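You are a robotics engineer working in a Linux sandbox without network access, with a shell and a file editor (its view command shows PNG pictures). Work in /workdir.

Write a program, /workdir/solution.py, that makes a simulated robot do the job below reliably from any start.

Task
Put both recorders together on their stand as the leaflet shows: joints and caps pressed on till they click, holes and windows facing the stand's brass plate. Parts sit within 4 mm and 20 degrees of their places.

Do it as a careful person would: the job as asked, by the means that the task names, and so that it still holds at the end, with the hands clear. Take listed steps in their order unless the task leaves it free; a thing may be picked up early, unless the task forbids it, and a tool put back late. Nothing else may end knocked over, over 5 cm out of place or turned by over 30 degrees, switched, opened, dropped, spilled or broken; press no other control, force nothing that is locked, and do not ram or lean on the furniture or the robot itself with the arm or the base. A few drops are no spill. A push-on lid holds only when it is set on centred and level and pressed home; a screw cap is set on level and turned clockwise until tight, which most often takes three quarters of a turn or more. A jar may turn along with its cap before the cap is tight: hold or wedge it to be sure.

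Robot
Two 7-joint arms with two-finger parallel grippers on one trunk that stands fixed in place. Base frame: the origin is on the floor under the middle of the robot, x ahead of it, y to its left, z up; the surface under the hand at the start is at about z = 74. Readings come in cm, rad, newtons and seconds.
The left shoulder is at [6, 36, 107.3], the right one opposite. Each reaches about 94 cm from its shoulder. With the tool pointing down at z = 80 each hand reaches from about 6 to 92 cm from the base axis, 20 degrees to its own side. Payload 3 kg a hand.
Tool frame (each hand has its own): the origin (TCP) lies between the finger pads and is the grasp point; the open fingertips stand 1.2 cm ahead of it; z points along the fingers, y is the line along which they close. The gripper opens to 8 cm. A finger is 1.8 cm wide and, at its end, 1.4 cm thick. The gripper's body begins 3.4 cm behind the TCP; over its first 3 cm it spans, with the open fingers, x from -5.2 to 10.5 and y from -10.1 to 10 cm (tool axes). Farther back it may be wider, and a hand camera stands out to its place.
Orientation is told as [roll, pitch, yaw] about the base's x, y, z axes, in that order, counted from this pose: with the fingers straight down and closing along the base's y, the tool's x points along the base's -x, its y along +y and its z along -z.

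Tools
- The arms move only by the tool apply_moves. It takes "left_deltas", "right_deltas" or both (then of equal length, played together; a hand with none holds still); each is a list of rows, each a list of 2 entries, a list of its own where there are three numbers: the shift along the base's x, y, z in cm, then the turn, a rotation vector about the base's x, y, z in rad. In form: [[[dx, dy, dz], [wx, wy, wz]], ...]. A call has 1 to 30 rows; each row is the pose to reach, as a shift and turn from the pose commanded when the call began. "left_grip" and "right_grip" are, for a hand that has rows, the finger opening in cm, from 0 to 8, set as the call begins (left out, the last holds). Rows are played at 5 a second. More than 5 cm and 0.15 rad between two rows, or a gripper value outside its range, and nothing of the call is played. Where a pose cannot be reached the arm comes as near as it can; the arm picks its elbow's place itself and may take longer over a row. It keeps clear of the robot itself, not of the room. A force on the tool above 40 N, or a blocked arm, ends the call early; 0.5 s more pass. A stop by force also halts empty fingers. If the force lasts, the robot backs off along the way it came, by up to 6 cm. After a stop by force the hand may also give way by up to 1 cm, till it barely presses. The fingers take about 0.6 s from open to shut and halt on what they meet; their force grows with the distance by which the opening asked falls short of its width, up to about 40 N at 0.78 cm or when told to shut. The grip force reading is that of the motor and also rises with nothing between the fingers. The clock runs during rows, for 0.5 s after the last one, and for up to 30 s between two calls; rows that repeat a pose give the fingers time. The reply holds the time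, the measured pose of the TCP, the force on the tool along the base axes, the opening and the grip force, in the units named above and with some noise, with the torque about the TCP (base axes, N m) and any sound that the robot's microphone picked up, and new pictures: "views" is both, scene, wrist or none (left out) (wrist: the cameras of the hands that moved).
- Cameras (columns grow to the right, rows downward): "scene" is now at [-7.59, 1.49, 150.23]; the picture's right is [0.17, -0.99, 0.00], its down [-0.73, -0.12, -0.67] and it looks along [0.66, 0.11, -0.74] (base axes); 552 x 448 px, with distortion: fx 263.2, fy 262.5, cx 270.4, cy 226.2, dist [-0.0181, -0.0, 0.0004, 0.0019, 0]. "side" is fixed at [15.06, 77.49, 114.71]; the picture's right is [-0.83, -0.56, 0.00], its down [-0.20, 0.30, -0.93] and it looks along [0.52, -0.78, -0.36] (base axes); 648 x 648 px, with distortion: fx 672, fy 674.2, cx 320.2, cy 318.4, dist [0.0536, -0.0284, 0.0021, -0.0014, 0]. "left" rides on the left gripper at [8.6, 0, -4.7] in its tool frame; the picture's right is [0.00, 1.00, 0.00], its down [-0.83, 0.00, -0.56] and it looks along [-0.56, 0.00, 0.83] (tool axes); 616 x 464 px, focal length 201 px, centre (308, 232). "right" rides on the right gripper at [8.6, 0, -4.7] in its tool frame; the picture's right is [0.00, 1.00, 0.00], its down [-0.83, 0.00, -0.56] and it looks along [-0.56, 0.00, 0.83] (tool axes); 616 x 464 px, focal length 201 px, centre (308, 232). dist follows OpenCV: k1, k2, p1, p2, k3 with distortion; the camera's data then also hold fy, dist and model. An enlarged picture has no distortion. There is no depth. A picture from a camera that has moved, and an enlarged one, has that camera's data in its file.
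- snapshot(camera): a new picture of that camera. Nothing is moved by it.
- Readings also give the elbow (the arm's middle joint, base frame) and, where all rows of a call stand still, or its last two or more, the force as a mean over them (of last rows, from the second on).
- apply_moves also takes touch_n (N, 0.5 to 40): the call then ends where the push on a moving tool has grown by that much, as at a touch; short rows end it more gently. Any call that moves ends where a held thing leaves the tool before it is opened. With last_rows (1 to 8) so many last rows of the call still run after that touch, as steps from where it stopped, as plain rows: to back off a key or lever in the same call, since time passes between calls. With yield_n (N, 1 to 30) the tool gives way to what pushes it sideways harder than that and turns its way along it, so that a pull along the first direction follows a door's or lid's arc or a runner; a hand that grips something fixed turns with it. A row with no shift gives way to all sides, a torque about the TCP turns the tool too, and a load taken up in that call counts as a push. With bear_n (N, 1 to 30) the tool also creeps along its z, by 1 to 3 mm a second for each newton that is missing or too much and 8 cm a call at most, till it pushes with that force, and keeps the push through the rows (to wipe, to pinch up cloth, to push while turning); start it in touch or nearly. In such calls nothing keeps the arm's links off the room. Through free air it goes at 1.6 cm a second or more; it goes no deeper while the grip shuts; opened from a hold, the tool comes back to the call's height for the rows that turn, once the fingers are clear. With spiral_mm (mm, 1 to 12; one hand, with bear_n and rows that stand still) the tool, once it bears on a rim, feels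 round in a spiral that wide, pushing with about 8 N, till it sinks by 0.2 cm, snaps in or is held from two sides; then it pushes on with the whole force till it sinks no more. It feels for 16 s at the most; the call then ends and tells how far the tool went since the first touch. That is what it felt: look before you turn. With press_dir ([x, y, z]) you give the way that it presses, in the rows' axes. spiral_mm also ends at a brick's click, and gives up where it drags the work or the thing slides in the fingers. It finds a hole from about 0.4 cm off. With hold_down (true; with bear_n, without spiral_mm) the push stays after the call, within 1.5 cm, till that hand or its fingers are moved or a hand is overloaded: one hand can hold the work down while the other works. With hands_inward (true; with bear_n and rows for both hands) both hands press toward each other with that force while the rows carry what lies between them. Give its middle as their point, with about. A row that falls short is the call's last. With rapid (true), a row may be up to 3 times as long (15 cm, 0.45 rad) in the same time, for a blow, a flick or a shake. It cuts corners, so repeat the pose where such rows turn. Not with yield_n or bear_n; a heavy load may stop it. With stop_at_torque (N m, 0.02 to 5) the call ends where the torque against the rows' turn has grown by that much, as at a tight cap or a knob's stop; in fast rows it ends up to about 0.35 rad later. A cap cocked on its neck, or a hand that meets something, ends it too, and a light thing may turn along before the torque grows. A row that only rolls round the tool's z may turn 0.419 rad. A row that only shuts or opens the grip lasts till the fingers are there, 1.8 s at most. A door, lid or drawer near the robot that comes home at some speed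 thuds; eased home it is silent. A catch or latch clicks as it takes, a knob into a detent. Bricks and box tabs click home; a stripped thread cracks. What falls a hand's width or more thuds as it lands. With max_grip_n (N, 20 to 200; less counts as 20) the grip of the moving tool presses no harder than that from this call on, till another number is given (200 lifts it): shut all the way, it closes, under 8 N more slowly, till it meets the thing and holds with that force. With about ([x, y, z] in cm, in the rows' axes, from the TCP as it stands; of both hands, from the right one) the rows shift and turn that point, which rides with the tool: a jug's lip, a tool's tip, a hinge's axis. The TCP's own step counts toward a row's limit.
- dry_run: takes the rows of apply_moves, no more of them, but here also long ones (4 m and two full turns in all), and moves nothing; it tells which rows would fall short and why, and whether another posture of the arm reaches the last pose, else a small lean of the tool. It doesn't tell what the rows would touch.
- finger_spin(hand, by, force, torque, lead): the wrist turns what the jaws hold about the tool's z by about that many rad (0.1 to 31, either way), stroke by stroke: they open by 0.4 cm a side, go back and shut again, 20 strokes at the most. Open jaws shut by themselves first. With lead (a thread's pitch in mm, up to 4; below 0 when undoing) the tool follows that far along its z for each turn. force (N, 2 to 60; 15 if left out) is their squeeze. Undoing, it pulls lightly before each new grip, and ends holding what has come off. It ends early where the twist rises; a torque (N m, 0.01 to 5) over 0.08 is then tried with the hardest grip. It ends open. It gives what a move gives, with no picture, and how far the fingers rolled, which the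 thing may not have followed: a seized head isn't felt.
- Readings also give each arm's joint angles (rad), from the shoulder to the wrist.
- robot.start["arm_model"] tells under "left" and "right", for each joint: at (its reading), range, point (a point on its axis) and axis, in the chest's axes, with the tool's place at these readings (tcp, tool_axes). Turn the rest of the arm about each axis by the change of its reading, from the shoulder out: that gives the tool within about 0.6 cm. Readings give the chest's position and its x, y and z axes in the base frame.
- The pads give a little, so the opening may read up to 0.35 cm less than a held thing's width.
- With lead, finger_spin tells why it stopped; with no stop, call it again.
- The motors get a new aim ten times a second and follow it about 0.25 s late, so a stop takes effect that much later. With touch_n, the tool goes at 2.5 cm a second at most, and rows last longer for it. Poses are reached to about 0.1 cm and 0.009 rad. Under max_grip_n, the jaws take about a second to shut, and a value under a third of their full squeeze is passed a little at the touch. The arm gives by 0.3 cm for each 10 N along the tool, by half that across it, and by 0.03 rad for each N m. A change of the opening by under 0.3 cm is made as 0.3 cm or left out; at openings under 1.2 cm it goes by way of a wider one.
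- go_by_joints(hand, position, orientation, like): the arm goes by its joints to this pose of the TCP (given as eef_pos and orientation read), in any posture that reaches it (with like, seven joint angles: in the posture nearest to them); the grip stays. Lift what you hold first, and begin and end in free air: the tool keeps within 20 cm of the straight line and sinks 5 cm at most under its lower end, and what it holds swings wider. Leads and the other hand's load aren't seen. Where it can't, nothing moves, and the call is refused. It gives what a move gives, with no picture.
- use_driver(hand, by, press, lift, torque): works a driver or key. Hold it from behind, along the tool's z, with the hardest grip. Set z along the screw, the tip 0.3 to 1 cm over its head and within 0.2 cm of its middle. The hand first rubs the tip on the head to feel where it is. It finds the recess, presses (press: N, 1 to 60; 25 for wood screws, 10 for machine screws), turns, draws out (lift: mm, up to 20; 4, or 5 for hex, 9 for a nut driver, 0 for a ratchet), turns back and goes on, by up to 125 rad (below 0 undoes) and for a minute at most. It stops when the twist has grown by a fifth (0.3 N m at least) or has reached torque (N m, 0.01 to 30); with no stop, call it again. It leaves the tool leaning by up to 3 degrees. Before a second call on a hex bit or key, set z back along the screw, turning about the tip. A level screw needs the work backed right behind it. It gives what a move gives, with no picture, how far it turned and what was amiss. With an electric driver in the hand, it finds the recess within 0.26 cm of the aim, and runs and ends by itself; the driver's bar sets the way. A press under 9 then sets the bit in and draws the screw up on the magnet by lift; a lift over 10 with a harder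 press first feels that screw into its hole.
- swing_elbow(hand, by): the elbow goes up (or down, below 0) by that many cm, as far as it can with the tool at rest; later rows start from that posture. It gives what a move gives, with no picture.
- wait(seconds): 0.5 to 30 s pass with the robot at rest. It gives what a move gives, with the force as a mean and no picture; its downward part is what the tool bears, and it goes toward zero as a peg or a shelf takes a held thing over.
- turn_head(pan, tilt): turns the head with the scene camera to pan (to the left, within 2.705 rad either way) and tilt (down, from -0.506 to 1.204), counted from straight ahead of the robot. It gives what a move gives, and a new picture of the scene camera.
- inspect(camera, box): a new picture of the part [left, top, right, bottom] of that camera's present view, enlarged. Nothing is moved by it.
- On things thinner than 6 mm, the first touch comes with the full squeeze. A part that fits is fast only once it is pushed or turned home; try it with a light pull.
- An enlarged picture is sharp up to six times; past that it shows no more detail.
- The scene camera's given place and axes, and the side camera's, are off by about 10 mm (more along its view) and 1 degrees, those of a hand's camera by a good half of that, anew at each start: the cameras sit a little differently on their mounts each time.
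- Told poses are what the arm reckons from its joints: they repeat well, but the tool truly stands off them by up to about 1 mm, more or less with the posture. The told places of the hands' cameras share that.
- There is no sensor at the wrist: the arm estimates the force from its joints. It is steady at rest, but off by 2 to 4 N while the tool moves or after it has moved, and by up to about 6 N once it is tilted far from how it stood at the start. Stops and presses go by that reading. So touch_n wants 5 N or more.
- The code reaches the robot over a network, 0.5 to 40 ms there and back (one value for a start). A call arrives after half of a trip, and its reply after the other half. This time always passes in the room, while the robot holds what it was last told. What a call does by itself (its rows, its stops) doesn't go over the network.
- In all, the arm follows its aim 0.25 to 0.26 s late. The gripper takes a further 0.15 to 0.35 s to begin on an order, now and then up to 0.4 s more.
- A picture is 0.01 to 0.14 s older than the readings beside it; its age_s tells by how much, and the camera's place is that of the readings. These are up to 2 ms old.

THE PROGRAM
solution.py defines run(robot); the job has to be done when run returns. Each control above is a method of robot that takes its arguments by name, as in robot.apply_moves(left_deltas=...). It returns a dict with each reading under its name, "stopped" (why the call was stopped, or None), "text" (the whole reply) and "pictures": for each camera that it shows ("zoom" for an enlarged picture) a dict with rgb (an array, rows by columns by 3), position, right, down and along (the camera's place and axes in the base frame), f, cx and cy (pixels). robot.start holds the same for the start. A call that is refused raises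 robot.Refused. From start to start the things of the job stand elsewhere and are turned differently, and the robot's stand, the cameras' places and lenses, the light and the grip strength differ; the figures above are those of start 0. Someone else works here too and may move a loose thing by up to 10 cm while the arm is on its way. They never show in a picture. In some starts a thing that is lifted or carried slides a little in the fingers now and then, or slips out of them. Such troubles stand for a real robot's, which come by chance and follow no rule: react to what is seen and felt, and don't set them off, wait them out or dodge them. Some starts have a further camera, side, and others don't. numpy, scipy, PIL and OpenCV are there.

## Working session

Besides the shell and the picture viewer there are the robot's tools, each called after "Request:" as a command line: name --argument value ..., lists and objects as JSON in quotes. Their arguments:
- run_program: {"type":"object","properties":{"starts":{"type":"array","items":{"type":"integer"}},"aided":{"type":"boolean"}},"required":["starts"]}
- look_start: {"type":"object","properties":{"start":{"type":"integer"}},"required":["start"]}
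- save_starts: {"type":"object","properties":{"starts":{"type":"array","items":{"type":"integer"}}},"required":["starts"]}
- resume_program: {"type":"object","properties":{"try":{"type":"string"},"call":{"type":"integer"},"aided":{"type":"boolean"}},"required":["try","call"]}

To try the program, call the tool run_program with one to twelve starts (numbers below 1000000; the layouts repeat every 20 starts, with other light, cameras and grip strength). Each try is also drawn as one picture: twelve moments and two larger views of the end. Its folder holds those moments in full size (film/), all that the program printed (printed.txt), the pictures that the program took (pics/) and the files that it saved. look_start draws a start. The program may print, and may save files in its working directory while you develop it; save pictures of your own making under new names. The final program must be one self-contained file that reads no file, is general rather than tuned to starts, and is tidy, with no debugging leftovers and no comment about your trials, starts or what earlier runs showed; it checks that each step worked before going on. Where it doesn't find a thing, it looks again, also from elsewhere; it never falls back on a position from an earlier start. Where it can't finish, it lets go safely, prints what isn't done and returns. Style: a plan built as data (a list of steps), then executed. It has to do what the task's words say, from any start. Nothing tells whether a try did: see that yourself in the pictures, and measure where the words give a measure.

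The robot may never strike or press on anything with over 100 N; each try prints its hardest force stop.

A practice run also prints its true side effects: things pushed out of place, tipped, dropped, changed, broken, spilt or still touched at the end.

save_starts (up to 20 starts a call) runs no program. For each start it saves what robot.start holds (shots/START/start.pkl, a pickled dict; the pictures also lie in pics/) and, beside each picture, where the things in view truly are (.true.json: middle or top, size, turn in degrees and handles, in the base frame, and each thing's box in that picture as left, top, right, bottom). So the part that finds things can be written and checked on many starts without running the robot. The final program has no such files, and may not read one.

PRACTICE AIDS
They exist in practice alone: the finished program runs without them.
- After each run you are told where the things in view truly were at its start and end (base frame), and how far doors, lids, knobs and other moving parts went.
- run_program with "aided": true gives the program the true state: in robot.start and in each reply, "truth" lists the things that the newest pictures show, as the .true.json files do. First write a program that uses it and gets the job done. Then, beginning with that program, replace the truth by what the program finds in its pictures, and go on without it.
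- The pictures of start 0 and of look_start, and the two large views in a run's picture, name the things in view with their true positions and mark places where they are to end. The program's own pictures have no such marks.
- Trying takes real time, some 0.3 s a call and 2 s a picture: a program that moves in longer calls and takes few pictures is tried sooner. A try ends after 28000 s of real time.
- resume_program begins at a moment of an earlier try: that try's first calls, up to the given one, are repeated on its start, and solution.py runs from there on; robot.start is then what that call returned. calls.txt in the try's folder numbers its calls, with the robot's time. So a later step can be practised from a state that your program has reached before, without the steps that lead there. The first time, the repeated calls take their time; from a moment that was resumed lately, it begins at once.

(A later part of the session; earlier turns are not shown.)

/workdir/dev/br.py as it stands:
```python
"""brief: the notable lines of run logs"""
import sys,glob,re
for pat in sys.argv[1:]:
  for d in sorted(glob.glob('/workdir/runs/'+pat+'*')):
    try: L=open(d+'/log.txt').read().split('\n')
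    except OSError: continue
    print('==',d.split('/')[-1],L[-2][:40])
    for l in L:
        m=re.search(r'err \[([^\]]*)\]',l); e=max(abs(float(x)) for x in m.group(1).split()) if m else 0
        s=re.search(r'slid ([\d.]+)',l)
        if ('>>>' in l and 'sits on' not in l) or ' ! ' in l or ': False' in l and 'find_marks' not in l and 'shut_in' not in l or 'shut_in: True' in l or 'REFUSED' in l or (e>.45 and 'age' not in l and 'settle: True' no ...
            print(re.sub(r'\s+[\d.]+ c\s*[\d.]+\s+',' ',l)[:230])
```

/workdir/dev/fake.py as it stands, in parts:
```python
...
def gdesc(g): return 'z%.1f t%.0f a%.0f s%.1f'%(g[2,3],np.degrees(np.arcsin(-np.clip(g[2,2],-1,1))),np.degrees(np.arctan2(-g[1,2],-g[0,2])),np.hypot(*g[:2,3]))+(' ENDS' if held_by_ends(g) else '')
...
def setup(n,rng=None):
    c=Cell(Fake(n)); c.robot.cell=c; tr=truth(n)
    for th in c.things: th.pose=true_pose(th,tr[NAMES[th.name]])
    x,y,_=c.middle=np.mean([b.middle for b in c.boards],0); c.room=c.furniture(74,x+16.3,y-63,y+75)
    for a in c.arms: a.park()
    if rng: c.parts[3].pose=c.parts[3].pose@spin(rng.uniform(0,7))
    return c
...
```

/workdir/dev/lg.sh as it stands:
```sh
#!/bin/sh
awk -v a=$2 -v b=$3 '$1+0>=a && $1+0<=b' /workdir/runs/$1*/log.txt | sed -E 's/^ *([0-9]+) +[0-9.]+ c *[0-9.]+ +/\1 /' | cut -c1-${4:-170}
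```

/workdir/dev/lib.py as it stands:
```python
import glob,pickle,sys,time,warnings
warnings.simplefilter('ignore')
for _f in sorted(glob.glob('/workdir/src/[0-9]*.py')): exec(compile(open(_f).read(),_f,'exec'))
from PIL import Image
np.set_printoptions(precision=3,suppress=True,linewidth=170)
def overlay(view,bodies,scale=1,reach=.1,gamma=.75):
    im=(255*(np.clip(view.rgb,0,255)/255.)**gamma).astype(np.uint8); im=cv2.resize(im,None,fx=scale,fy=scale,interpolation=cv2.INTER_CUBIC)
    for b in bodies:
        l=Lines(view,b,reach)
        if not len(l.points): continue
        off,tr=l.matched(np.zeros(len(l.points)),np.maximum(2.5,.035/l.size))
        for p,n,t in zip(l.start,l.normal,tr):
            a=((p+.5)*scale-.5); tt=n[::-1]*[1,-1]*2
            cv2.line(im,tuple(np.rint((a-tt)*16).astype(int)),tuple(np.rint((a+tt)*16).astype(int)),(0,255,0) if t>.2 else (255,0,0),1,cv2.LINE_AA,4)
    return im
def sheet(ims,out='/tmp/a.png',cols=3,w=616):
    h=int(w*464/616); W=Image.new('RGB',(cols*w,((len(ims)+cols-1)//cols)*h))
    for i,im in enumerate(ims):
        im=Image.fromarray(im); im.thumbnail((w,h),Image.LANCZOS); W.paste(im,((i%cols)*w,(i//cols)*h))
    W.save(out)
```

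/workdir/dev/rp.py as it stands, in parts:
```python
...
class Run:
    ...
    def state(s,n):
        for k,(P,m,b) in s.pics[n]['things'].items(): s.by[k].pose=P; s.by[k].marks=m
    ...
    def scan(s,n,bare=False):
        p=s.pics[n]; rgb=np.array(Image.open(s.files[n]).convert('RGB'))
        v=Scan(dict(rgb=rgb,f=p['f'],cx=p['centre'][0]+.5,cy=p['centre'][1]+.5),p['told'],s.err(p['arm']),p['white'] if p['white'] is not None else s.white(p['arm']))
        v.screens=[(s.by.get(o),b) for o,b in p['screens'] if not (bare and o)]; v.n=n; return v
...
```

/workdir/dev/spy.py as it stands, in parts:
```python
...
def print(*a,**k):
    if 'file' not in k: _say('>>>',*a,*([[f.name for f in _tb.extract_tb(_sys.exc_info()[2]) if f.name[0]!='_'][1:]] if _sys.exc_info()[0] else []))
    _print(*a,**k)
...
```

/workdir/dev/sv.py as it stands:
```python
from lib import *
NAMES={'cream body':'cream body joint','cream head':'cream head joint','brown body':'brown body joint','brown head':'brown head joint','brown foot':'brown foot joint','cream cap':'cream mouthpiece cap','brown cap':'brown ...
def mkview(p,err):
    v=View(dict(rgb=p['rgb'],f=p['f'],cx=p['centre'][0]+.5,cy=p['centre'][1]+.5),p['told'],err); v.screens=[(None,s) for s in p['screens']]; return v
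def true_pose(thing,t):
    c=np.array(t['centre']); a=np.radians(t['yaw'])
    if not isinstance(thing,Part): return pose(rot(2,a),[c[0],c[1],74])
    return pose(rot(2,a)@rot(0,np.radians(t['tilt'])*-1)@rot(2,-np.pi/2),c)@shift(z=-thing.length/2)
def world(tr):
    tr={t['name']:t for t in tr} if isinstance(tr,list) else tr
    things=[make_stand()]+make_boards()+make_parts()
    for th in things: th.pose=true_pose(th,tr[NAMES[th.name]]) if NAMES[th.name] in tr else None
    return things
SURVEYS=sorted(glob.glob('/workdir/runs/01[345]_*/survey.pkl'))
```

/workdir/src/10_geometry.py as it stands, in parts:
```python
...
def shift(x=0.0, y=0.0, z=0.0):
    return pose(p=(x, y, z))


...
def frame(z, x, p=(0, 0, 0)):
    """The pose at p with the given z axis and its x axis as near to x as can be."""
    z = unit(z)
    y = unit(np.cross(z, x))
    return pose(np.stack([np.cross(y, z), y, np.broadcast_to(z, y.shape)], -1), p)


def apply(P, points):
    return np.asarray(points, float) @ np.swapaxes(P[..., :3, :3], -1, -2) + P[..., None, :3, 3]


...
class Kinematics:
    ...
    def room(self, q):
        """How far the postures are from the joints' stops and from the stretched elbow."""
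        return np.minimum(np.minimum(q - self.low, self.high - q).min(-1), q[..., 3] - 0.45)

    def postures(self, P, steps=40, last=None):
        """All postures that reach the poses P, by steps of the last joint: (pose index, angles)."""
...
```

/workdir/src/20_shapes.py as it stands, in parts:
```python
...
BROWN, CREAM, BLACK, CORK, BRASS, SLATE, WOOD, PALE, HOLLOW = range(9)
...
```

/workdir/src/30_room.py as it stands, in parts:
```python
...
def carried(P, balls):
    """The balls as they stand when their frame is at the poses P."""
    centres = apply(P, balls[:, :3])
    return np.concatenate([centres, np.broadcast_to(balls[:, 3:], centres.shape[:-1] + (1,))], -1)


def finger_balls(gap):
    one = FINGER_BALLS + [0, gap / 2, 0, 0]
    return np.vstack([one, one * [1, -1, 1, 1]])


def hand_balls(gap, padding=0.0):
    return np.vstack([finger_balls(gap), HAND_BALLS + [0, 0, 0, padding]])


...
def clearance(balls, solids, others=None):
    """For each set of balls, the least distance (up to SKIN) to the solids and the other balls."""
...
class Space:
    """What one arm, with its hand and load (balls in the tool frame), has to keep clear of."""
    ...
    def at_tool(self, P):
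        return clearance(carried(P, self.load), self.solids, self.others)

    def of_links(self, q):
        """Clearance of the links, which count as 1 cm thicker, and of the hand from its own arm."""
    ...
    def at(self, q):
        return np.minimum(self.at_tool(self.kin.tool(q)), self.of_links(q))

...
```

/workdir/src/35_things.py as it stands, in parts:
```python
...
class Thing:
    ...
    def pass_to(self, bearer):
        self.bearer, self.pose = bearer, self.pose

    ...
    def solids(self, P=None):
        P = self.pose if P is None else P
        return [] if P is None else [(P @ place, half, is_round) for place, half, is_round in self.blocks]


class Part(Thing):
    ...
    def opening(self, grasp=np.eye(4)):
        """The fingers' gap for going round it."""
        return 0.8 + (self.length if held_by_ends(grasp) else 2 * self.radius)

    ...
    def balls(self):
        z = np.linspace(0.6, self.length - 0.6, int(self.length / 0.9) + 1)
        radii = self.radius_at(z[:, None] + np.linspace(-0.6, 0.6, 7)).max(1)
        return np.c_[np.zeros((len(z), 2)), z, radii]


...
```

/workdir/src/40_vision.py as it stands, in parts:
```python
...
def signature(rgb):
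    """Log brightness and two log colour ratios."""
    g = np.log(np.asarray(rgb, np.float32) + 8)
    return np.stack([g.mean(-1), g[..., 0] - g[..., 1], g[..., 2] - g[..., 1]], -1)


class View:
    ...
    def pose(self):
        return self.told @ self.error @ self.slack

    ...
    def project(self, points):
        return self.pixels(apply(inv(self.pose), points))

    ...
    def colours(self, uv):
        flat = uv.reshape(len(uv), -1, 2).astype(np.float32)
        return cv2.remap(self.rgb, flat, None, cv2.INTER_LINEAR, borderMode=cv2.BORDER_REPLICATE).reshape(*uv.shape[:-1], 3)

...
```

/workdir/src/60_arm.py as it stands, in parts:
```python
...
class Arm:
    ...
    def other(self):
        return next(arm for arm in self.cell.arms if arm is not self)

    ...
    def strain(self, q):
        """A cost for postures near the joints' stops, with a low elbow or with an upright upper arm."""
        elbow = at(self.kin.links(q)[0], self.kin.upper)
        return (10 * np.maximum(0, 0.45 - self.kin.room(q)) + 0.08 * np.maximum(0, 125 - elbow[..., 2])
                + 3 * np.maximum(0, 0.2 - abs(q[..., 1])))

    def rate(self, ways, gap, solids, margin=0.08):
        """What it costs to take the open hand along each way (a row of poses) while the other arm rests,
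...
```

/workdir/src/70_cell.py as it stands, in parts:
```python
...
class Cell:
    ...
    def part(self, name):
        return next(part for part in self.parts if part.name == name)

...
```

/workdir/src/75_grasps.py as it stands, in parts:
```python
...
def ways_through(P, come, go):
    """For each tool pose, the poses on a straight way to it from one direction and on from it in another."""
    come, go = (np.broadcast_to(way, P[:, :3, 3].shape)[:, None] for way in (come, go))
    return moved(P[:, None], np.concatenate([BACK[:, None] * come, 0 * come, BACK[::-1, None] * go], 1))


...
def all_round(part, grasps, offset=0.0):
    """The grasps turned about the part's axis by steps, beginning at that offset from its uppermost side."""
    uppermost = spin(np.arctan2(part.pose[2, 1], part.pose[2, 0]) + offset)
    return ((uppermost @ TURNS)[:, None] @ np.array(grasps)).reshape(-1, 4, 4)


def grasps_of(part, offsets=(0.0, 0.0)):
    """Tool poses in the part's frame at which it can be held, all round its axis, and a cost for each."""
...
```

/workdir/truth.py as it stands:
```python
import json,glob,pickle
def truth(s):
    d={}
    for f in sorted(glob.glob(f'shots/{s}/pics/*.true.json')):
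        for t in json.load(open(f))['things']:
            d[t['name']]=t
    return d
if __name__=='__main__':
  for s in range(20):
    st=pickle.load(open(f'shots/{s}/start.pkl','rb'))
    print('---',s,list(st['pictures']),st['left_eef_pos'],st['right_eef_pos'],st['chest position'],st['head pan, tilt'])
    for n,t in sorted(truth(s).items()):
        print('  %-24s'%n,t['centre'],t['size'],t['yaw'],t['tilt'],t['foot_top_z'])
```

```bash
cd /workdir; python3 dev/br.py 024 | cut -c1-200
```

```text
== 024_start112  501  709.8 c 93.4  end rss 266
 368 REFUSED go_by_joints it found no way there; nothing moved right
 396 press brown head err [-0.03  0.01 -0.03] tilt 0/1 yaw -0 off 0.06 | 1.06:4(0.06)S 1.02:7 0.82:8 0.60:7 0.52:11 0.47:14 0.32:16 0.26:19 -0.09:13! -0.09:3
 414 ! MOVED brown mouthpiece cap [85.7, -29.9, 75.8] at 413 -> [86.4, -28.7, 75.8] 84
 415 ! MOVED brown mouthpiece cap [86.4, -28.7, 75.8] at 414 -> [89.0, -23.7, 75.4] 91
 416 recognised: False brown cap 0/24 4/24 0/0 err [-3.05 -6.21  0.64] tilt 78/91
 417 >>> brown cap: the brown cap is not where it was ['attend_to', 'fetch', 'take']
 423 settle: False brown cap [420, 423] 1/52 0/42 0/0 col -1.02 err [-3.12 -6.26  0.49] tilt 79/91
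 423 >>> brown cap: the brown cap is not where it was ['attend_to', 'examine']
 423 survey brown cap
 448 >>> brown cap: the fingers cannot get at the brown cap ['attend_to', 'plan_picking', 'plan_picking_by_ends', 'cheapest']
 455 >>> brown cap: the fingers cannot get at the brown cap ['attend_to', 'plan_picking', 'plan_picking_by_ends', 'cheapest']
 462 >>> brown cap: the fingers cannot get at the brown cap ['attend_to', 'plan_picking', 'plan_picking_by_ends', 'cheapest']
 467 >>> brown cap: the fingers cannot get at the brown cap ['attend_to', 'plan_picking', 'plan_picking_by_ends', 'cheapest']
 473 >>> brown cap: the fingers cannot get at the brown cap ['attend_to', 'plan_picking', 'plan_picking_by_ends', 'cheapest']
 480 >>> brown cap: the fingers cannot get at the brown cap ['attend_to', 'plan_picking', 'plan_picking_by_ends', 'cheapest']
 485 >>> brown cap: the fingers cannot get at the brown cap ['attend_to', 'plan_picking', 'plan_picking_by_ends', 'cheapest']
 492 >>> brown cap: the fingers cannot get at the brown cap ['attend_to', 'plan_picking', 'plan_picking_by_ends', 'cheapest']
 498 >>> brown cap: the fingers cannot get at the brown cap ['attend_to', 'plan_picking', 'plan_picking_by_ends', 'cheapest']
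 498 >>> Stopped: the brown cap could not be put on the brown head. Not put on: brown cap. ['carry_out']
== 024_start115  599  828.3 c 67.7  end rss 294
 101 settle: False stand [101] 24/24 113/116 0/0 col 0.29 err [-0.05 -0.16] yaw -0.2
 101 settle: False stand [101] 24/24 113/116 0/0 col 0.29 err [-0.05 -0.16] yaw -0.2
 187 settle: False stand [187] 24/24 120/121 0/0 col 0.30 err [0.31 0.1 ] yaw -0.2
 187 settle: False stand [187] 24/24 120/121 0/0 col 0.30 err [0.31 0.1 ] yaw -0.2
 219 ! MOVED cream mouthpiece cap [76.8, -30.4, 75.7] at 218 -> [71.1, -32.6, 75.7] 91
 220 settle: False cream cap [218, 220] 3/20 22/68 0/0 col 0.30 err [5.54 3.09 0.85] tilt 119/91
 220 >>> cream cap: the cream cap is not where it was ['attend_to', 'examine']
 220 survey cream cap
 317 settle: False stand [317] 24/24 121/121 0/0 col 0.24 err [0.18 0.04] yaw -0.1
 317 settle: False stand [317] 24/24 121/121 0/0 col 0.24 err [0.18 0.04] yaw -0.1
 345 settle: False stand [345] 0/0 84/85 0/0 col 0.16 err [-0.06 -0.27] yaw -0.2
 345 settle: False stand [345] 0/0 84/85 0/0 col 0.16 err [-0.06 -0.27] yaw -0.2
 358 settle: False stand [358] 0/0 84/85 0/0 col 0.12 err [-0.07 -0.18] yaw -0.1
 358 settle: False stand [358] 0/0 84/85 0/0 col 0.12 err [-0.08 -0.18] yaw -0.1
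 404 settle: False stand [404] 0/0 73/75 0/0 col 0.29 err [0.36 0.02] yaw -0.0
 404 settle: False stand [404] 0/0 73/75 0/0 col 0.29 err [0.36 0.02] yaw -0.1
 442 settle: False stand [442] 0/0 85/85 0/0 col 0.26 err [-0.07 -0.18] yaw -0.1
 442 settle: False stand [442] 0/0 85/85 0/0 col 0.26 err [-0.07 -0.18] yaw -0.1
 445 REFUSED go_by_joints it found no way there; nothing moved right
 479 settle: False stand [479] 0/0 75/76 0/0 col 0.28 err [ 0.23 -0.  ] yaw -0.0
 479 settle: False stand [479] 0/0 73/75 0/0 col 0.28 err [ 0.23 -0.  ] yaw -0.1
 515 settle: False stand [515] 0/0 62/64 0/0 col 0.33 err [-0.06 -0.19] yaw 0.0
 515 settle: False stand [515] 0/0 64/64 0/0 col 0.32 err [-0.06 -0.2 ] yaw 0.0
 520 settle: False stand [520] 0/0 84/85 0/0 col 0.31 err [-0.1  -0.19] yaw -0.1
 520 settle: False stand [520] 0/0 84/85 0/0 col 0.31 err [-0.1  -0.19] yaw -0.0
 549 settle: False stand [549] 0/0 84/85 0/0 col 0.25 err [-0.09 -0.16] yaw -0.1
 549 settle: False stand [549] 0/0 84/85 0/0 col 0.25 err [-0.1  -0.16] yaw -0.1
== 024_start116  512  702.4 c 62.1  end rss 282
  31 settle: False stand [31] 48/48 143/145 0/0 col 0.10 err [-0.09  0.34] yaw 0.3
  31 settle: False stand [31] 48/48 143/145 0/0 col 0.10 err [-0.09  0.34] yaw 0.3
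 133 settle: False stand [133] 24/24 119/120 0/0 col -0.13 err [0.07 0.4 ] yaw 0.6
 133 settle: False stand [133] 2/24 25/110 0/0 col -0.37 err [ 1.89 -2.43] yaw 178.2
 136 settle: False stand [136] 24/24 119/120 0/0 col 0.07 err [0.11 0.42] yaw 0.4
 136 settle: False stand [136] 24/24 119/120 0/0 col 0.07 err [0.11 0.43] yaw 0.5
 183 set_down 
 240 settle: False stand [240] 24/24 119/120 0/0 col -0.02 err [0.14 0.4 ] yaw 0.4
 240 settle: False stand [240] 24/24 119/120 0/0 col -0.02 err [0.14 0.4 ] yaw 0.4
 257 settle: False stand [257] 24/24 119/120 0/0 col -0.16 err [0.2  0.51] yaw 0.4
 257 settle: False stand [257] 7/24 11/115 0/0 col -0.42 err [7.01 0.56] yaw 39.2
 269 settle: False stand [269] 24/24 119/120 0/0 col 0.02 err [0.19 0.51] yaw 0.5
 269 settle: False stand [269] 22/24 70/132 0/0 col -0.00 err [0.29 0.45] yaw -3.6
 273 settle: False stand [273] 24/24 119/120 0/0 col -0.20 err [0.2  0.51] yaw 0.4
 273 settle: False stand [273] 8/24 33/123 0/0 col -0.44 err [ 6.83 -2.5 ] yaw 6.4
 300 settle: False stand [300] 0/0 93/93 0/0 col -0.34 err [0.04 0.47] yaw 0.5
 300 settle: False stand [300] 0/0 13/77 0/0 col -0.41 err [8.21 0.76] yaw -94.1
 307 settle: False stand [307] 0/0 93/93 0/0 col -0.09 err [0.16 0.41] yaw 0.5
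 307 settle: False stand [307] 0/0 80/92 0/0 col -0.13 err [1.11 0.48] yaw 0.3
 368 press brown body err [ 0.06 -0.09  0.01] tilt 0/0 yaw -0 off 0.06 | 1.04:3(0.08)S 0.99:4 0.87:8 0.69:7 0.63:11 0.54:14 0.44:18 0.41:20 0.36:22 0.02:22! -0.01:2
 375 settle: False stand [375] 0/0 93/93 0/0 col -0.14 err [0.09 0.33] yaw 0.5
 375 settle: False stand [375] 0/0 84/92 0/0 col -0.20 err [1.03 0.39] yaw 0.1
 383 settle: False stand [383] 0/0 93/93 0/0 col 0.05 err [0.14 0.42] yaw 0.6
 383 settle: False stand [383] 0/0 83/92 0/0 col -0.04 err [1.08 0.48] yaw 0.2
 399 REFUSED go_by_joints it found no way there; nothing moved left
== 024_start117  515  676.8 c 53.1  end rss 283
 249 settle: False stand [249] 0/0 94/96 0/0 col 0.23 err [ 0.17 -0.05] yaw -0.4
 249 settle: False stand [249] 0/0 94/96 0/0 col 0.23 err [ 0.17 -0.04] yaw -0.3
 272 REFUSED go_by_joints it found no way there; nothing moved left
 273 REFUSED go_by_joints it found no way there; nothing moved left
 274 REFUSED go_by_joints it found no way there; nothing moved left
 273 >>> brown foot: a move of the left arm was refused: it found no way there; nothing moved ['deliver', 'mount', 'measure_joint', 'bring_camera', 'travel', 'swing', 'swing', 'swing']
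 348 settle: False stand [348] 0/0 96/99 0/0 col 0.32 err [ 0.09 -0.07] yaw -0.3
 348 settle: False stand [348] 0/0 96/99 0/0 col 0.32 err [ 0.09 -0.07] yaw -0.3
 383 settle: False stand [383] 0/0 112/112 0/0 col 0.30 err [0.18 0.3 ] yaw -0.2
 383 settle: False stand [383] 0/0 112/112 0/0 col 0.30 err [0.18 0.3 ] yaw -0.2
 428 settle: False stand [428] 0/0 79/79 0/0 col 0.25 err [ 0.1 -0.1] yaw -0.4
 428 settle: False stand [428] 0/0 77/77 0/0 col 0.26 err [ 0.1 -0.1] yaw -0.4
 460 settle: False stand [460] 0/0 77/77 0/0 col 0.21 err [ 0.17 -0.08] yaw -0.4
 460 settle: False stand [460] 0/0 76/76 0/0 col 0.20 err [ 0.17 -0.08] yaw -0.4
 469 settle: False stand [469] 0/0 77/77 0/0 col 0.33 err [ 0.18 -0.12] yaw -0.4
 469 settle: False stand [469] 0/0 77/77 0/0 col 0.33 err [ 0.18 -0.12] yaw -0.4
 480 settle: False stand [480] 0/0 77/77 0/0 col 0.28 err [ 0.16 -0.12] yaw -0.4
 480 settle: False stand [480] 0/0 77/77 0/0 col 0.28 err [ 0.16 -0.12] yaw -0.4
 484 settle: False stand [484] 0/0 77/77 0/0 col 0.28 err [ 0.15 -0.12] yaw -0.4
 484 settle: False stand [484] 0/0 77/77 0/0 col 0.28 err [ 0.15 -0.12] yaw -0.4
== 024_start118  431  583.6 c 46.3  end rss 267
 152 settle: False stand [152] 0/0 28/52 0/0 col 0.40 err [ 0.04 -0.12] yaw -0.2
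 152 settle: False stand [152] 0/0 28/52 0/0 col 0.40 err [ 0.04 -0.12] yaw -0.2
 263 settle: False stand [263] 0/0 88/93 0/0 col 0.35 err [0.2  0.08] yaw 0.2
 263 settle: False stand [263] 0/0 89/93 0/0 col 0.35 err [0.19 0.08] yaw 0.2
 289 settle: False stand [289] 0/0 88/93 0/0 col 0.33 err [0.23 0.12] yaw 0.2
 289 settle: False stand [289] 0/0 88/93 0/0 col 0.33 err [0.22 0.12] yaw 0.2
 343 settle: False stand [343] 0/0 93/94 0/0 col 0.30 err [0.2  0.11] yaw 0.2
 343 settle: False stand [343] 0/0 93/94 0/0 col 0.31 err [0.2  0.11] yaw 0.2
== 024_start119  517  689.2 c 53.9  end rss 289
 162 >>> cream head: the cream head is not between the fingers as it should be ['attend_to', 'fetch', 'take']
 185 settle: False stand [185] 17/17 111/111 0/0 col 0.24 err [0.12 0.43] yaw -0.3
 185 settle: False stand [185] 16/16 111/111 0/0 col 0.24 err [0.12 0.43] yaw -0.2
 186 REFUSED go_by_joints it found no way there; nothing moved left
 237 >>> cream cap: the cream cap slipped out of the fingers ['attend_to', 'fetch', 'glide', 'rows', 'call']
 237 survey cream cap
 238 ! MOVED cream mouthpiece cap [47.7, -21.6, 75.7] at 236 -> [44.6, -23.8, 75.1] 90
 273 settle: False stand [273] 0/0 0/0 0/0 col 0.00 err [-0.05  0.01] yaw -0.6
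 273 settle: False stand [273] 0/0 0/0 0/0 col 0.00 err [-0.05  0.01] yaw -0.6
 400 press brown body err [-0.    0.1  -0.02] tilt 0/0 yaw -1 off 0.02 | 1.01:2(0.05)S 0.97:6 0.90:7 0.70:9 0.62:12 0.54:15 0.49:16 0.45:17 0.40:21 0.05:18! 0.05:2
 453 press brown head err [ 0.05  0.1  -0.04] tilt 0/0 yaw 0 off 0.03 | 1.12:2(0.06)S 1.11:6 1.03:9 0.79:6 0.67:6 0.60:10 0.54:13 0.49:15 0.40:18 0.32:20 -0.03:19! -0.01:-1
 487 check_hold: slid 0.45 z2.2 t0 a-20 s0.2
```

```bash
cd /workdir; sh dev/lg.sh 024_start119 145 182 150; cd dev; python3 - <<'E'
from rp import *
ims=[]
R=Run('024_start116'); v=R.scan(133); R.state(133); ims.append(np.uint8(v.rgb)); m=v.maps; ims.append(np.uint8(np.dstack([m[WOOD],m[BROWN],m[PALE]])[1:-1,1:-1].clip(0,1)*255))
s=R.stand.shape.samples; t=signature(v.colours(v.project(apply(R.stand.pose,s[s[:,6]==WOOD][:,:3]))))-v.white; print(np.percentile(t,[10,50,90],axis=0))
R=Run('024_start112'); n=max(n for n,p in R.pics.items() if 'examine' in p['stack'] and 'watch_stand' not in p['stack']); R.state(n); ims.append(overlay(R.scan(n),[R.by['brown cap']])); print(n,R.by['brown cap'].pose,[b.middle for b in R.boards])
n=[n for n,p in R.pics.items() if 'overview' in p['stack']][-1]; ims.append(np.uint8(R.scan(n).rgb))
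R=Run('024_start119')
for n in [n for n,p in R.pics.items() if 'take' in p['stack'] and 150<n<163]: R.state(n); ims.append(overlay(R.scan(n),[R.by['cream head']]))
sheet(ims,cols=3,w=520)
E
```

```text
147 settle: True cream head [143, 147] 103/105 88/100 0/0 col 0.57 err [ 0.06 -0.05  0.22] tilt 90/90
147 find_marks: True [143, 147] 95/99 88/104 31/32 err [ 0.09 -0.05  0.17] tilt 90/90
147 misfit: aside 23.46 height -15.67 lean 1.575 turn 0.71
151 settle: True stand [151] 24/24 137/139 0/0 col 0.68 err [0.13 0.33] yaw -0.4
154 take ('left', 'z6.3 t-15 a4 s0.0')
156 recognised: True cream head 56/57 37/37 15/16 err [0.15 0.05 0.07] tilt 90/90
158 recognised: True cream head 52/52 37/38 14/16 err [0.17 0.05 0.12] tilt 90/90
162 >>> cream head: the cream head is not between the fingers as it should be ['attend_to', 'fetch', 'take']
162 examine cream head
165 settle: True stand [165] 24/24 117/134 0/0 col 0.72 err [ 0.17 -0.13] yaw -0.3
170 settle: True cream head [167, 170] 99/100 92/106 0/0 col 0.72 err [0.07 0.02 0.2 ] tilt 90/90
170 find_marks: True [167, 170] 100/101 92/108 31/32 err [0.03 0.02 0.06] tilt 90/90
170 misfit: aside 23.46 height -15.79 lean 1.573 turn 2.33
173 settle: True stand [173] 24/24 134/139 0/0 col 0.70 err [0.13 0.35] yaw -0.5
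176 take ('left', 'z3.8 t-0 a-2 s0.0')
178 recognised: True cream head 56/58 34/34 14/16 err [0.18 0.03 0.03] tilt 90/90
180 recognised: True cream head 50/50 36/37 14/16 err [0.23 0.07 0.09] tilt 90/90
182 take: gap 1.76 want 1.78
[[-1.169  0.124 -0.144]
 [-0.728  0.186 -0.1  ]
 [-0.502  0.23  -0.054]]
498 [[  0.001  -0.949  -0.315  89.623]
 [ -0.027   0.314  -0.949 -22.132]
 [  1.      0.009  -0.025  75.364]
 [  0.      0.      0.      1.   ]] [array([ 74.106, -34.69 ,  74.   ]), array([76.846, 15.651, 74.   ])]
```

View /tmp/a.png

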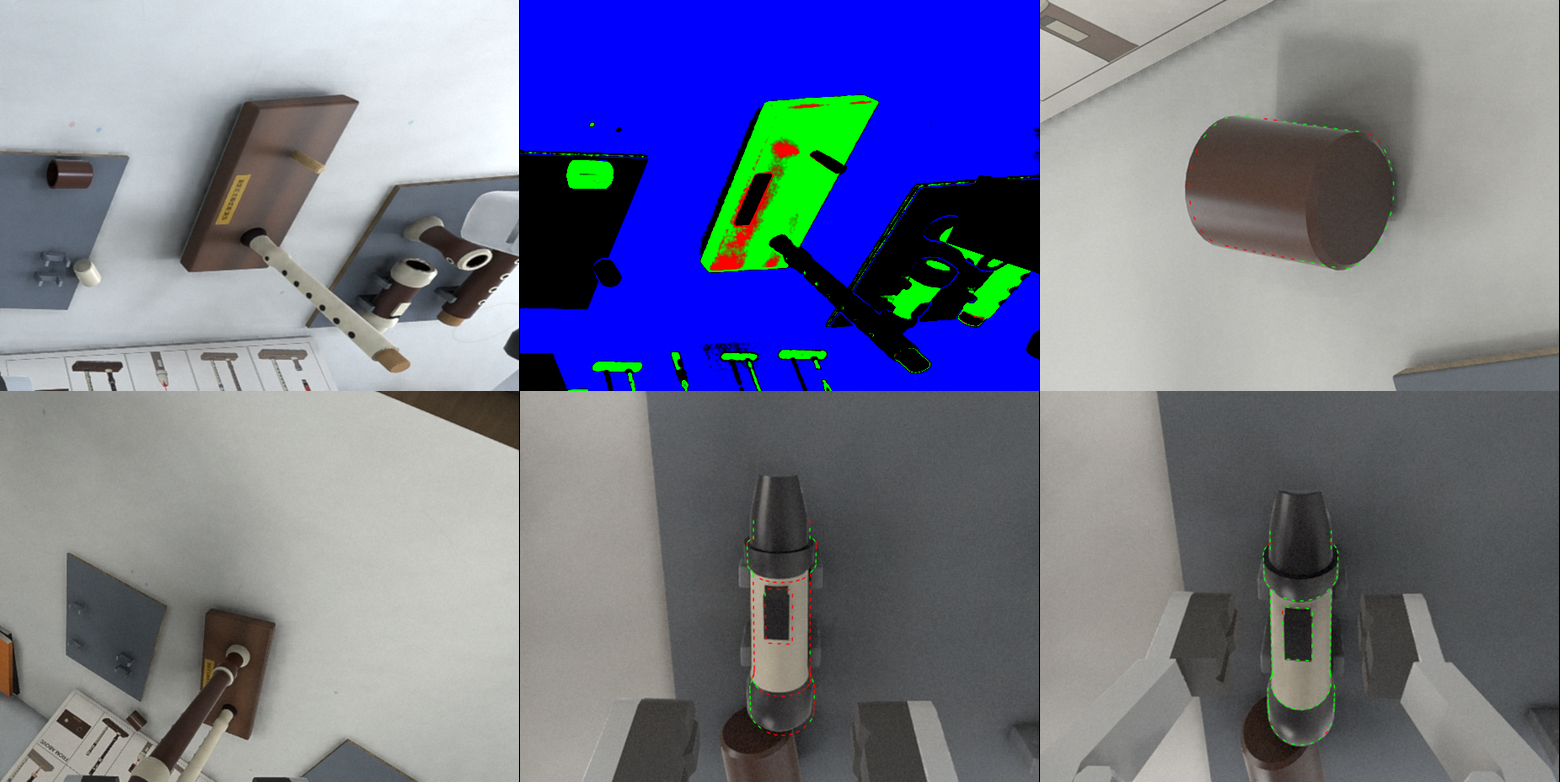

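```bash
cd /workdir; sed -n '159,163p' runs/024_start119/calls.txt | cut -c1-200; cd dev; python3 - <<'E'
from rp import *
R=Run('024_start119'); ims=[]
for n in (143,147,156,158):
    R.state(n+0 if n>150 else 156); v=R.scan(n); im=np.uint8(255*(v.rgb/255)**.6); b=R.boards[0]; h=R.by['cream head']
    for P,half,_ in b.solids()[1:]:
        c=v.project(apply(P,np.array(list(product((-1,1),(-1,1),(1,))))*half))
        cv2.polylines(im,[np.int32(c[[0,1,3,2]]*16)],True,(255,0,0),1,cv2.LINE_AA,4)
    ims.append(im)
print([at(inv(h.pose),P[:3,3]+1.2*Z).round(2) for P,_,_ in b.solids()[5:]])
T=R.pics[158]['tool']@shift(z=2.5); print(inv(h.pose)@T)
for g in (3.1,2.19,2.0): print(g,clearance(carried(T,finger_balls(g)),b.solids()))
print(R.pics[158]['truth']['sopranino parts board'],b.pose)
sheet(ims,cols=2,w=616)
E
```

```text
159 223.2 s apply_moves
160 225.2 s apply_moves
161 226.7 s apply_moves
162 228.4 s apply_moves
163 230.6 s go_by_joints
[array([-0.17,  1.21,  2.  ]), array([-0.  , -1.18,  2.01]), array([-0.15,  1.19,  4.95]), array([ 0.01, -1.14,  4.96])]
[[ 0.258 -0.07  -0.964  0.043]
 [ 0.015  0.998 -0.068 -0.031]
 [ 0.966  0.003  0.258  6.287]
 [ 0.     0.     0.     1.   ]]
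3.1 0.2715489996458204
2.19 0.08364919144527183
2.0 0.0734893384394662
{'name': 'sopranino parts board', 'centre': [59.4, -26.7, 75.2], 'size': [19.0, 22.0, 2.4], 'yaw': -81.0, 'tilt': 0, 'foot_top_z': [74.0, 76.4], 'n': 158, 'held': False} [[  0.163   0.987   0.     59.286]
 [ -0.987   0.163  -0.    -26.641]
 [ -0.      0.      1.     74.   ]
 [  0.      0.      0.      1.   ]]
```

View /tmp/a.png

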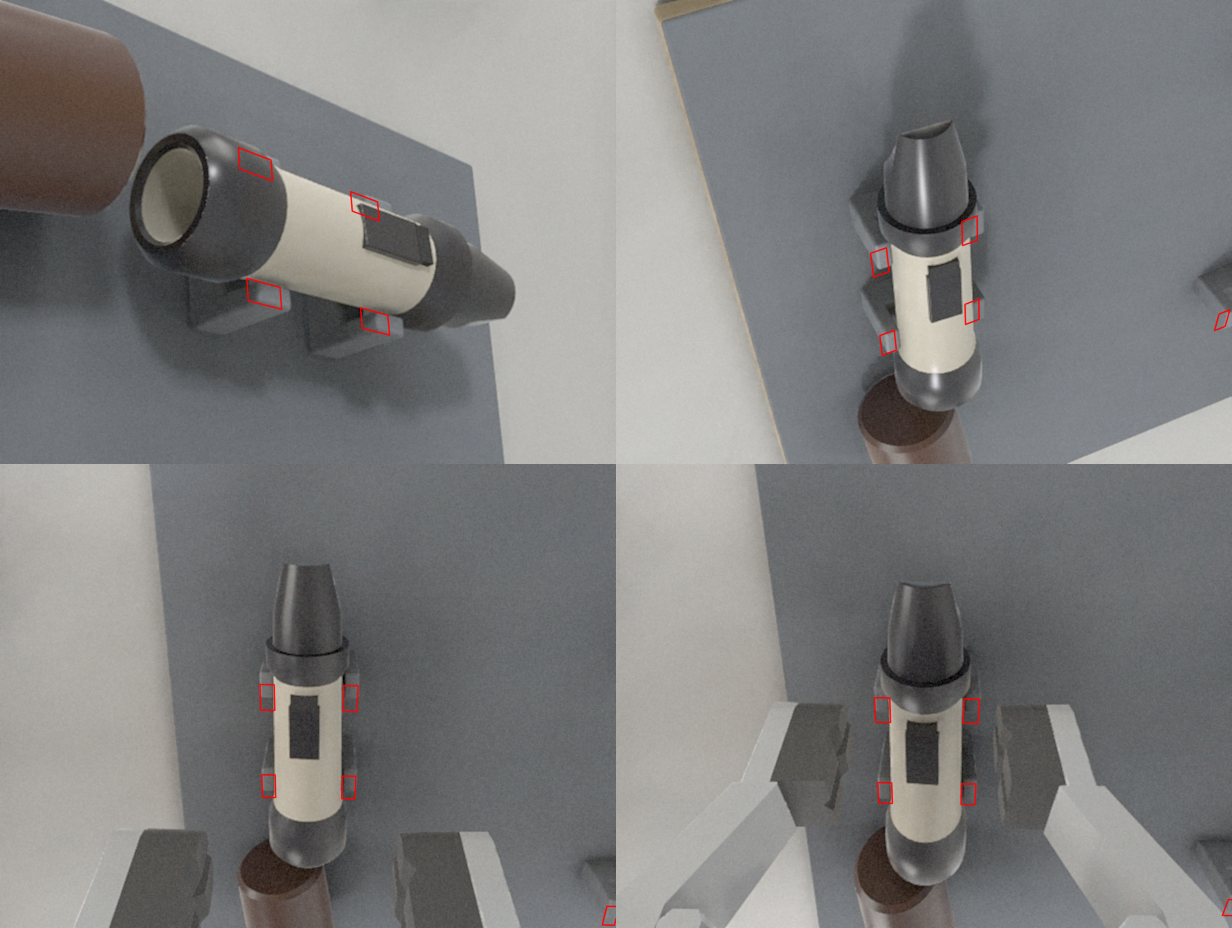

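```bash
cd /workdir/dev; cat > g7.py <<'E'
from fake import *
from rp import Run
def state(run,n,layout):
    c=setup(layout); R=Run(run)
    for t in c.things:
        P,m,b=R.pics[n]['things'][t.name]; t.pose=P; t.marks=m
    for t in c.parts:
        if R.pics[n]['things'][t.name][2]=='stand': t.pass_to(c.stand)
    return c,R
if __name__=='__main__':
    c,R=state('024_start112',498,12); part=c.part('brown cap'); arm=c.arms[1]
    print({k:(v['centre'],v['size'],v['yaw']) for k,v in R.pics[498]['truth'].items() if 'leaf' in k or 'book' in k or 'bottle' in k}, c.middle)
    g,f=grasps_of(part); P=part.pose@g
    i,q=arm.kin.postures(P,20); reach=np.zeros(len(P),bool); reach[i[arm.kin.room(q)>.06]]=True
    for name,sol in (('table',c.room[:1]),('room',c.room),('all',c.solids(part))):
        sp=Space(arm.kin,hand_balls(part.opening(),.4),sol,None).at_tool(P); print(name,(sp>.08).sum(),((sp>.08)&reach).sum())
    sp=Space(arm.kin,hand_balls(part.opening(),.4),c.room[:1],None).at_tool(P)
    for k in np.flatnonzero((sp>.08)&reach)[:40]: print(gdesc(g[k]),P[k,:3,2].round(2),P[k,:3,0].round(2),[round(float(clearance(carried(P[k],hand_balls(part.opening(),.4)),[s])),1) for s in (c.room[1],c.room[2])],round(float(clearance(carried(P[k],hand_balls(part.opening(),.4)),c.solids(part)[6:])),1),arm.kin.room(q[i==k]).max().round(2))
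    W=ways_through(P,-P[:,:3,2],Z)
    for name,sol in (('table',c.room[:1]),('room',c.room),('all',c.solids(part))): print(name,np.isfinite(arm.rate(W,part.opening(),sol)[0]).sum())
E
python3 g7.py; cd ..; python3 - <<'E'
from truth import truth
import numpy as np
for n in range(20):
    t=truth(n); m=np.mean([t['sopranino parts board']['centre'],t['descant parts board']['centre']],0); l=t.get('recorder leaflet')
    if l: print(n,np.round(np.array(l['centre'])-m,1)[:2],l['size'],l['yaw'],m[:2].round(1))
E
```

```text
{'recorder leaflet': ([102.5, -19.0, 87.3], [42.0, 19.3, 26.5], -88.0), 'blue paint bottle': ([108.0, 18.1, 81.8], [5.2, 5.2, 15.6], -68.0), 'yellow paint bottle': ([106.8, 26.3, 81.8], [5.2, 5.2, 15.6], -82.0), 'red paint bottle': ([108.0, 34.5, 81.8], [5.2, 5.2, 15.6], -96.0)} [75.4 -9.5 74. ]
table 78 5
room 0 0
all 0 0
z3.1 t45 a1 s0.3 [ 0.23  0.69 -0.69] [0.22 0.65 0.72] [-3.6, 4.0] -0.1 0.17
z3.4 t45 a1 s0.6 [ 0.23  0.69 -0.69] [0.22 0.65 0.72] [-3.5, 4.0] 0.0 0.21
z1.8 t-0 a16 s0.8 [ 0.25 -0.06 -0.97] [-0.31 -0.95 -0.03] [-2.0, 4.0] 1.6 0.22
z2.8 t-0 a16 s0.8 [ 0.25 -0.06 -0.97] [-0.31 -0.95 -0.03] [-1.7, 4.0] 0.9 0.32
z2.8 t-0 a16 s0.8 [ 0.25 -0.06 -0.97] [0.31 0.95 0.03] [-1.7, 4.0] 0.9 0.18
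table 3
room 0
all 0
0 [29.  -1.6] [42.0, 19.3, 26.5] -83.0 [63.4  9. ]
1 [25.6 -6.9] [42.0, 19.3, 26.5] -90.0 [74.5  3.9]
3 [27.4 -2.6] [42.0, 19.3, 26.5] -87.0 [59.6  4.8]
9 [26.2 -8. ] [42.0, 19.3, 26.5] -89.0 [67.6  0.4]
14 [ 28.8 -13.8] [42.0, 19.3, 26.5] -96.0 [63.2  7.9]
16 [26.6 -1.6] [42.0, 19.3, 26.5] -85.0 [66.2  4. ]
17 [27.3 -3. ] [42.0, 19.3, 26.5] -89.0 [65.6  1.6]
18 [28.1 -3. ] [42.0, 19.3, 26.5] -89.0 [66.4 -6.2]
```

```bash
cd /workdir/dev; cat > g8.py <<'E'
from g7 import *
c,R=state('024_start112',498,12); part=c.part('brown cap'); arm=c.arms[1]
g = all_round(part, [frame(-X, flip * Y, part.pivot * Z) @ shift(z=-shallow) for flip in (1, -1) for shallow in (0.45, 0.78)]); P=part.pose@g
gap=part.opening(g[0]); W=ways_through(P,-P[:,:3,2],Z)
i,q=arm.kin.postures(P,30)
for k in range(len(P)):
    B=carried(W[k],hand_balls(gap,.4)); t=clearance(B,c.room[:1]).min()
    if t>-.3: print(P[k,:3,2].round(2),P[k,:3,0].round(2),'table %.2f leaf %.1f things %.1f'%(t,clearance(B,c.room[1:3]).min(),clearance(B,c.solids(part)[6:]).min()),arm.kin.room(q[i==k]).max(initial=-1).round(2), np.round([arm.kin.room(arm.kin.postures(W[k,j],30)[1]).max(initial=-1) for j in (0,-1)],2))
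E
python3 g8.py
```

```text
[ 0.01  0.02 -1.  ] [-0.95  0.31 -0.  ] table 0.52 leaf -0.4 things 2.5 -1.0 [-1. -1.]
[ 0.01  0.02 -1.  ] [-0.95  0.31 -0.  ] table 0.85 leaf -0.3 things 2.5 -1.0 [-1. -1.]
[ 0.01  0.02 -1.  ] [ 0.95 -0.31  0.  ] table 0.52 leaf -5.5 things 2.5 -1.0 [-1. -1.]
[ 0.01  0.02 -1.  ] [ 0.95 -0.31  0.  ] table 0.85 leaf -5.4 things 2.5 -1.0 [-1. -1.]
[ 0.25 -0.06 -0.97] [-0.91  0.31 -0.26] table 0.37 leaf 1.0 things 2.5 0.19 [0.59 0.4 ]
[ 0.25 -0.06 -0.97] [-0.91  0.31 -0.26] table 0.69 leaf 1.2 things 2.5 0.23 [0.6  0.41]
[ 0.25 -0.06 -0.97] [ 0.91 -0.31  0.26] table 0.37 leaf -3.1 things 2.5 0.19 [0.59 0.39]
[ 0.25 -0.06 -0.97] [ 0.91 -0.31  0.26] table 0.69 leaf -2.9 things 2.5 0.23 [0.6  0.41]
[ 0.48 -0.14 -0.87] [ 0.82 -0.28  0.5 ] table 0.26 leaf -0.4 things 2.3 0.48 [0.75 0.65]
[ 0.48 -0.14 -0.87] [ 0.82 -0.28  0.5 ] table 0.55 leaf -0.2 things 2.3 0.49 [0.76 0.66]
[ 0.68 -0.21 -0.71] [ 0.67 -0.24  0.71] table 0.20 leaf 1.2 things 0.8 0.48 [0.72 0.66]
[ 0.68 -0.21 -0.71] [ 0.67 -0.24  0.71] table 0.43 leaf 1.5 things 0.8 0.5 [0.71 0.68]
[-0.67  0.24 -0.71] [-0.68  0.21  0.71] table 0.20 leaf -8.8 things 2.5 -1.0 [-1. -1.]
[-0.67  0.24 -0.71] [-0.68  0.21  0.71] table 0.43 leaf -8.9 things 2.7 -1.0 [-1. -1.]
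[-0.47  0.18 -0.87] [-0.83  0.26  0.5 ] table 0.26 leaf -4.4 things 2.4 -1.0 [-1. -1.]
[-0.47  0.18 -0.87] [-0.83  0.26  0.5 ] table 0.55 leaf -4.4 things 2.6 -1.0 [-1. -1.]
[-0.24  0.1  -0.97] [-0.92  0.3   0.26] table 0.37 leaf -2.1 things 2.4 -1.0 [-1. -1.]
[-0.24  0.1  -0.97] [-0.92  0.3   0.26] table 0.69 leaf -2.1 things 2.5 -1.0 [-1. -1.]
[-0.24  0.1  -0.97] [ 0.92 -0.3  -0.26] table 0.37 leaf -7.6 things 2.4 -1.0 [-1. -1.]
[-0.24  0.1  -0.97] [ 0.92 -0.3  -0.26] table 0.69 leaf -7.6 things 2.5 -1.0 [-1. -1.]
```

```bash
cd /workdir/dev; cat >> g8.py <<'E'
print()
sp=Space(arm.kin,hand_balls(gap,.4),c.solids(part),arm.other.balls(arm.other.rest,hand_balls(8)))
ok=np.flatnonzero(sp.at_tool(W).min(1)>.08)
for k in ok:
    qs=arm.kin.postures(P[k],60)[1]; s=sp.of_links(qs); 
    print(P[k,:3,2].round(2),len(qs),np.c_[s,arm.kin.room(qs),arm.strain(qs),qs[:,6]][np.argsort(-s)[:4]].round(2).tolist(), len(arm.kin.postures(P[k],14)[1]))
E
python3 g8.py | tail -6
```

```text
[-0.24  0.1  -0.97] [ 0.92 -0.3  -0.26] table 0.69 leaf -7.6 things 2.5 -1.0 [-1. -1.]

[ 0.25 -0.06 -0.97] 7 [[0.78, 0.17, 4.5, 0.67], [-0.09, 0.2, 4.17, 0.58], [-1.67, 0.2, 4.17, 0.48], [-3.34, 0.17, 4.48, 0.39]] 1
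[ 0.25 -0.06 -0.97] 8 [[1.72, 0.16, 4.65, 0.76], [0.74, 0.21, 3.99, 0.67], [-0.13, 0.24, 3.72, 0.58], [-1.72, 0.24, 3.72, 0.48]] 1
[ 0.68 -0.21 -0.71] 32 [[1.82, 0.08, 4.97, -1.77], [1.82, 0.46, 1.24, -1.77], [1.82, 0.14, 4.87, -1.68], [1.82, 0.14, 4.87, -1.68]] 10
[ 0.68 -0.21 -0.71] 33 [[1.74, 0.47, 1.21, -1.77], [1.74, 0.09, 4.79, -1.77], [1.74, 0.13, 4.91, -1.68], [1.74, 0.13, 4.91, -1.68]] 10
```

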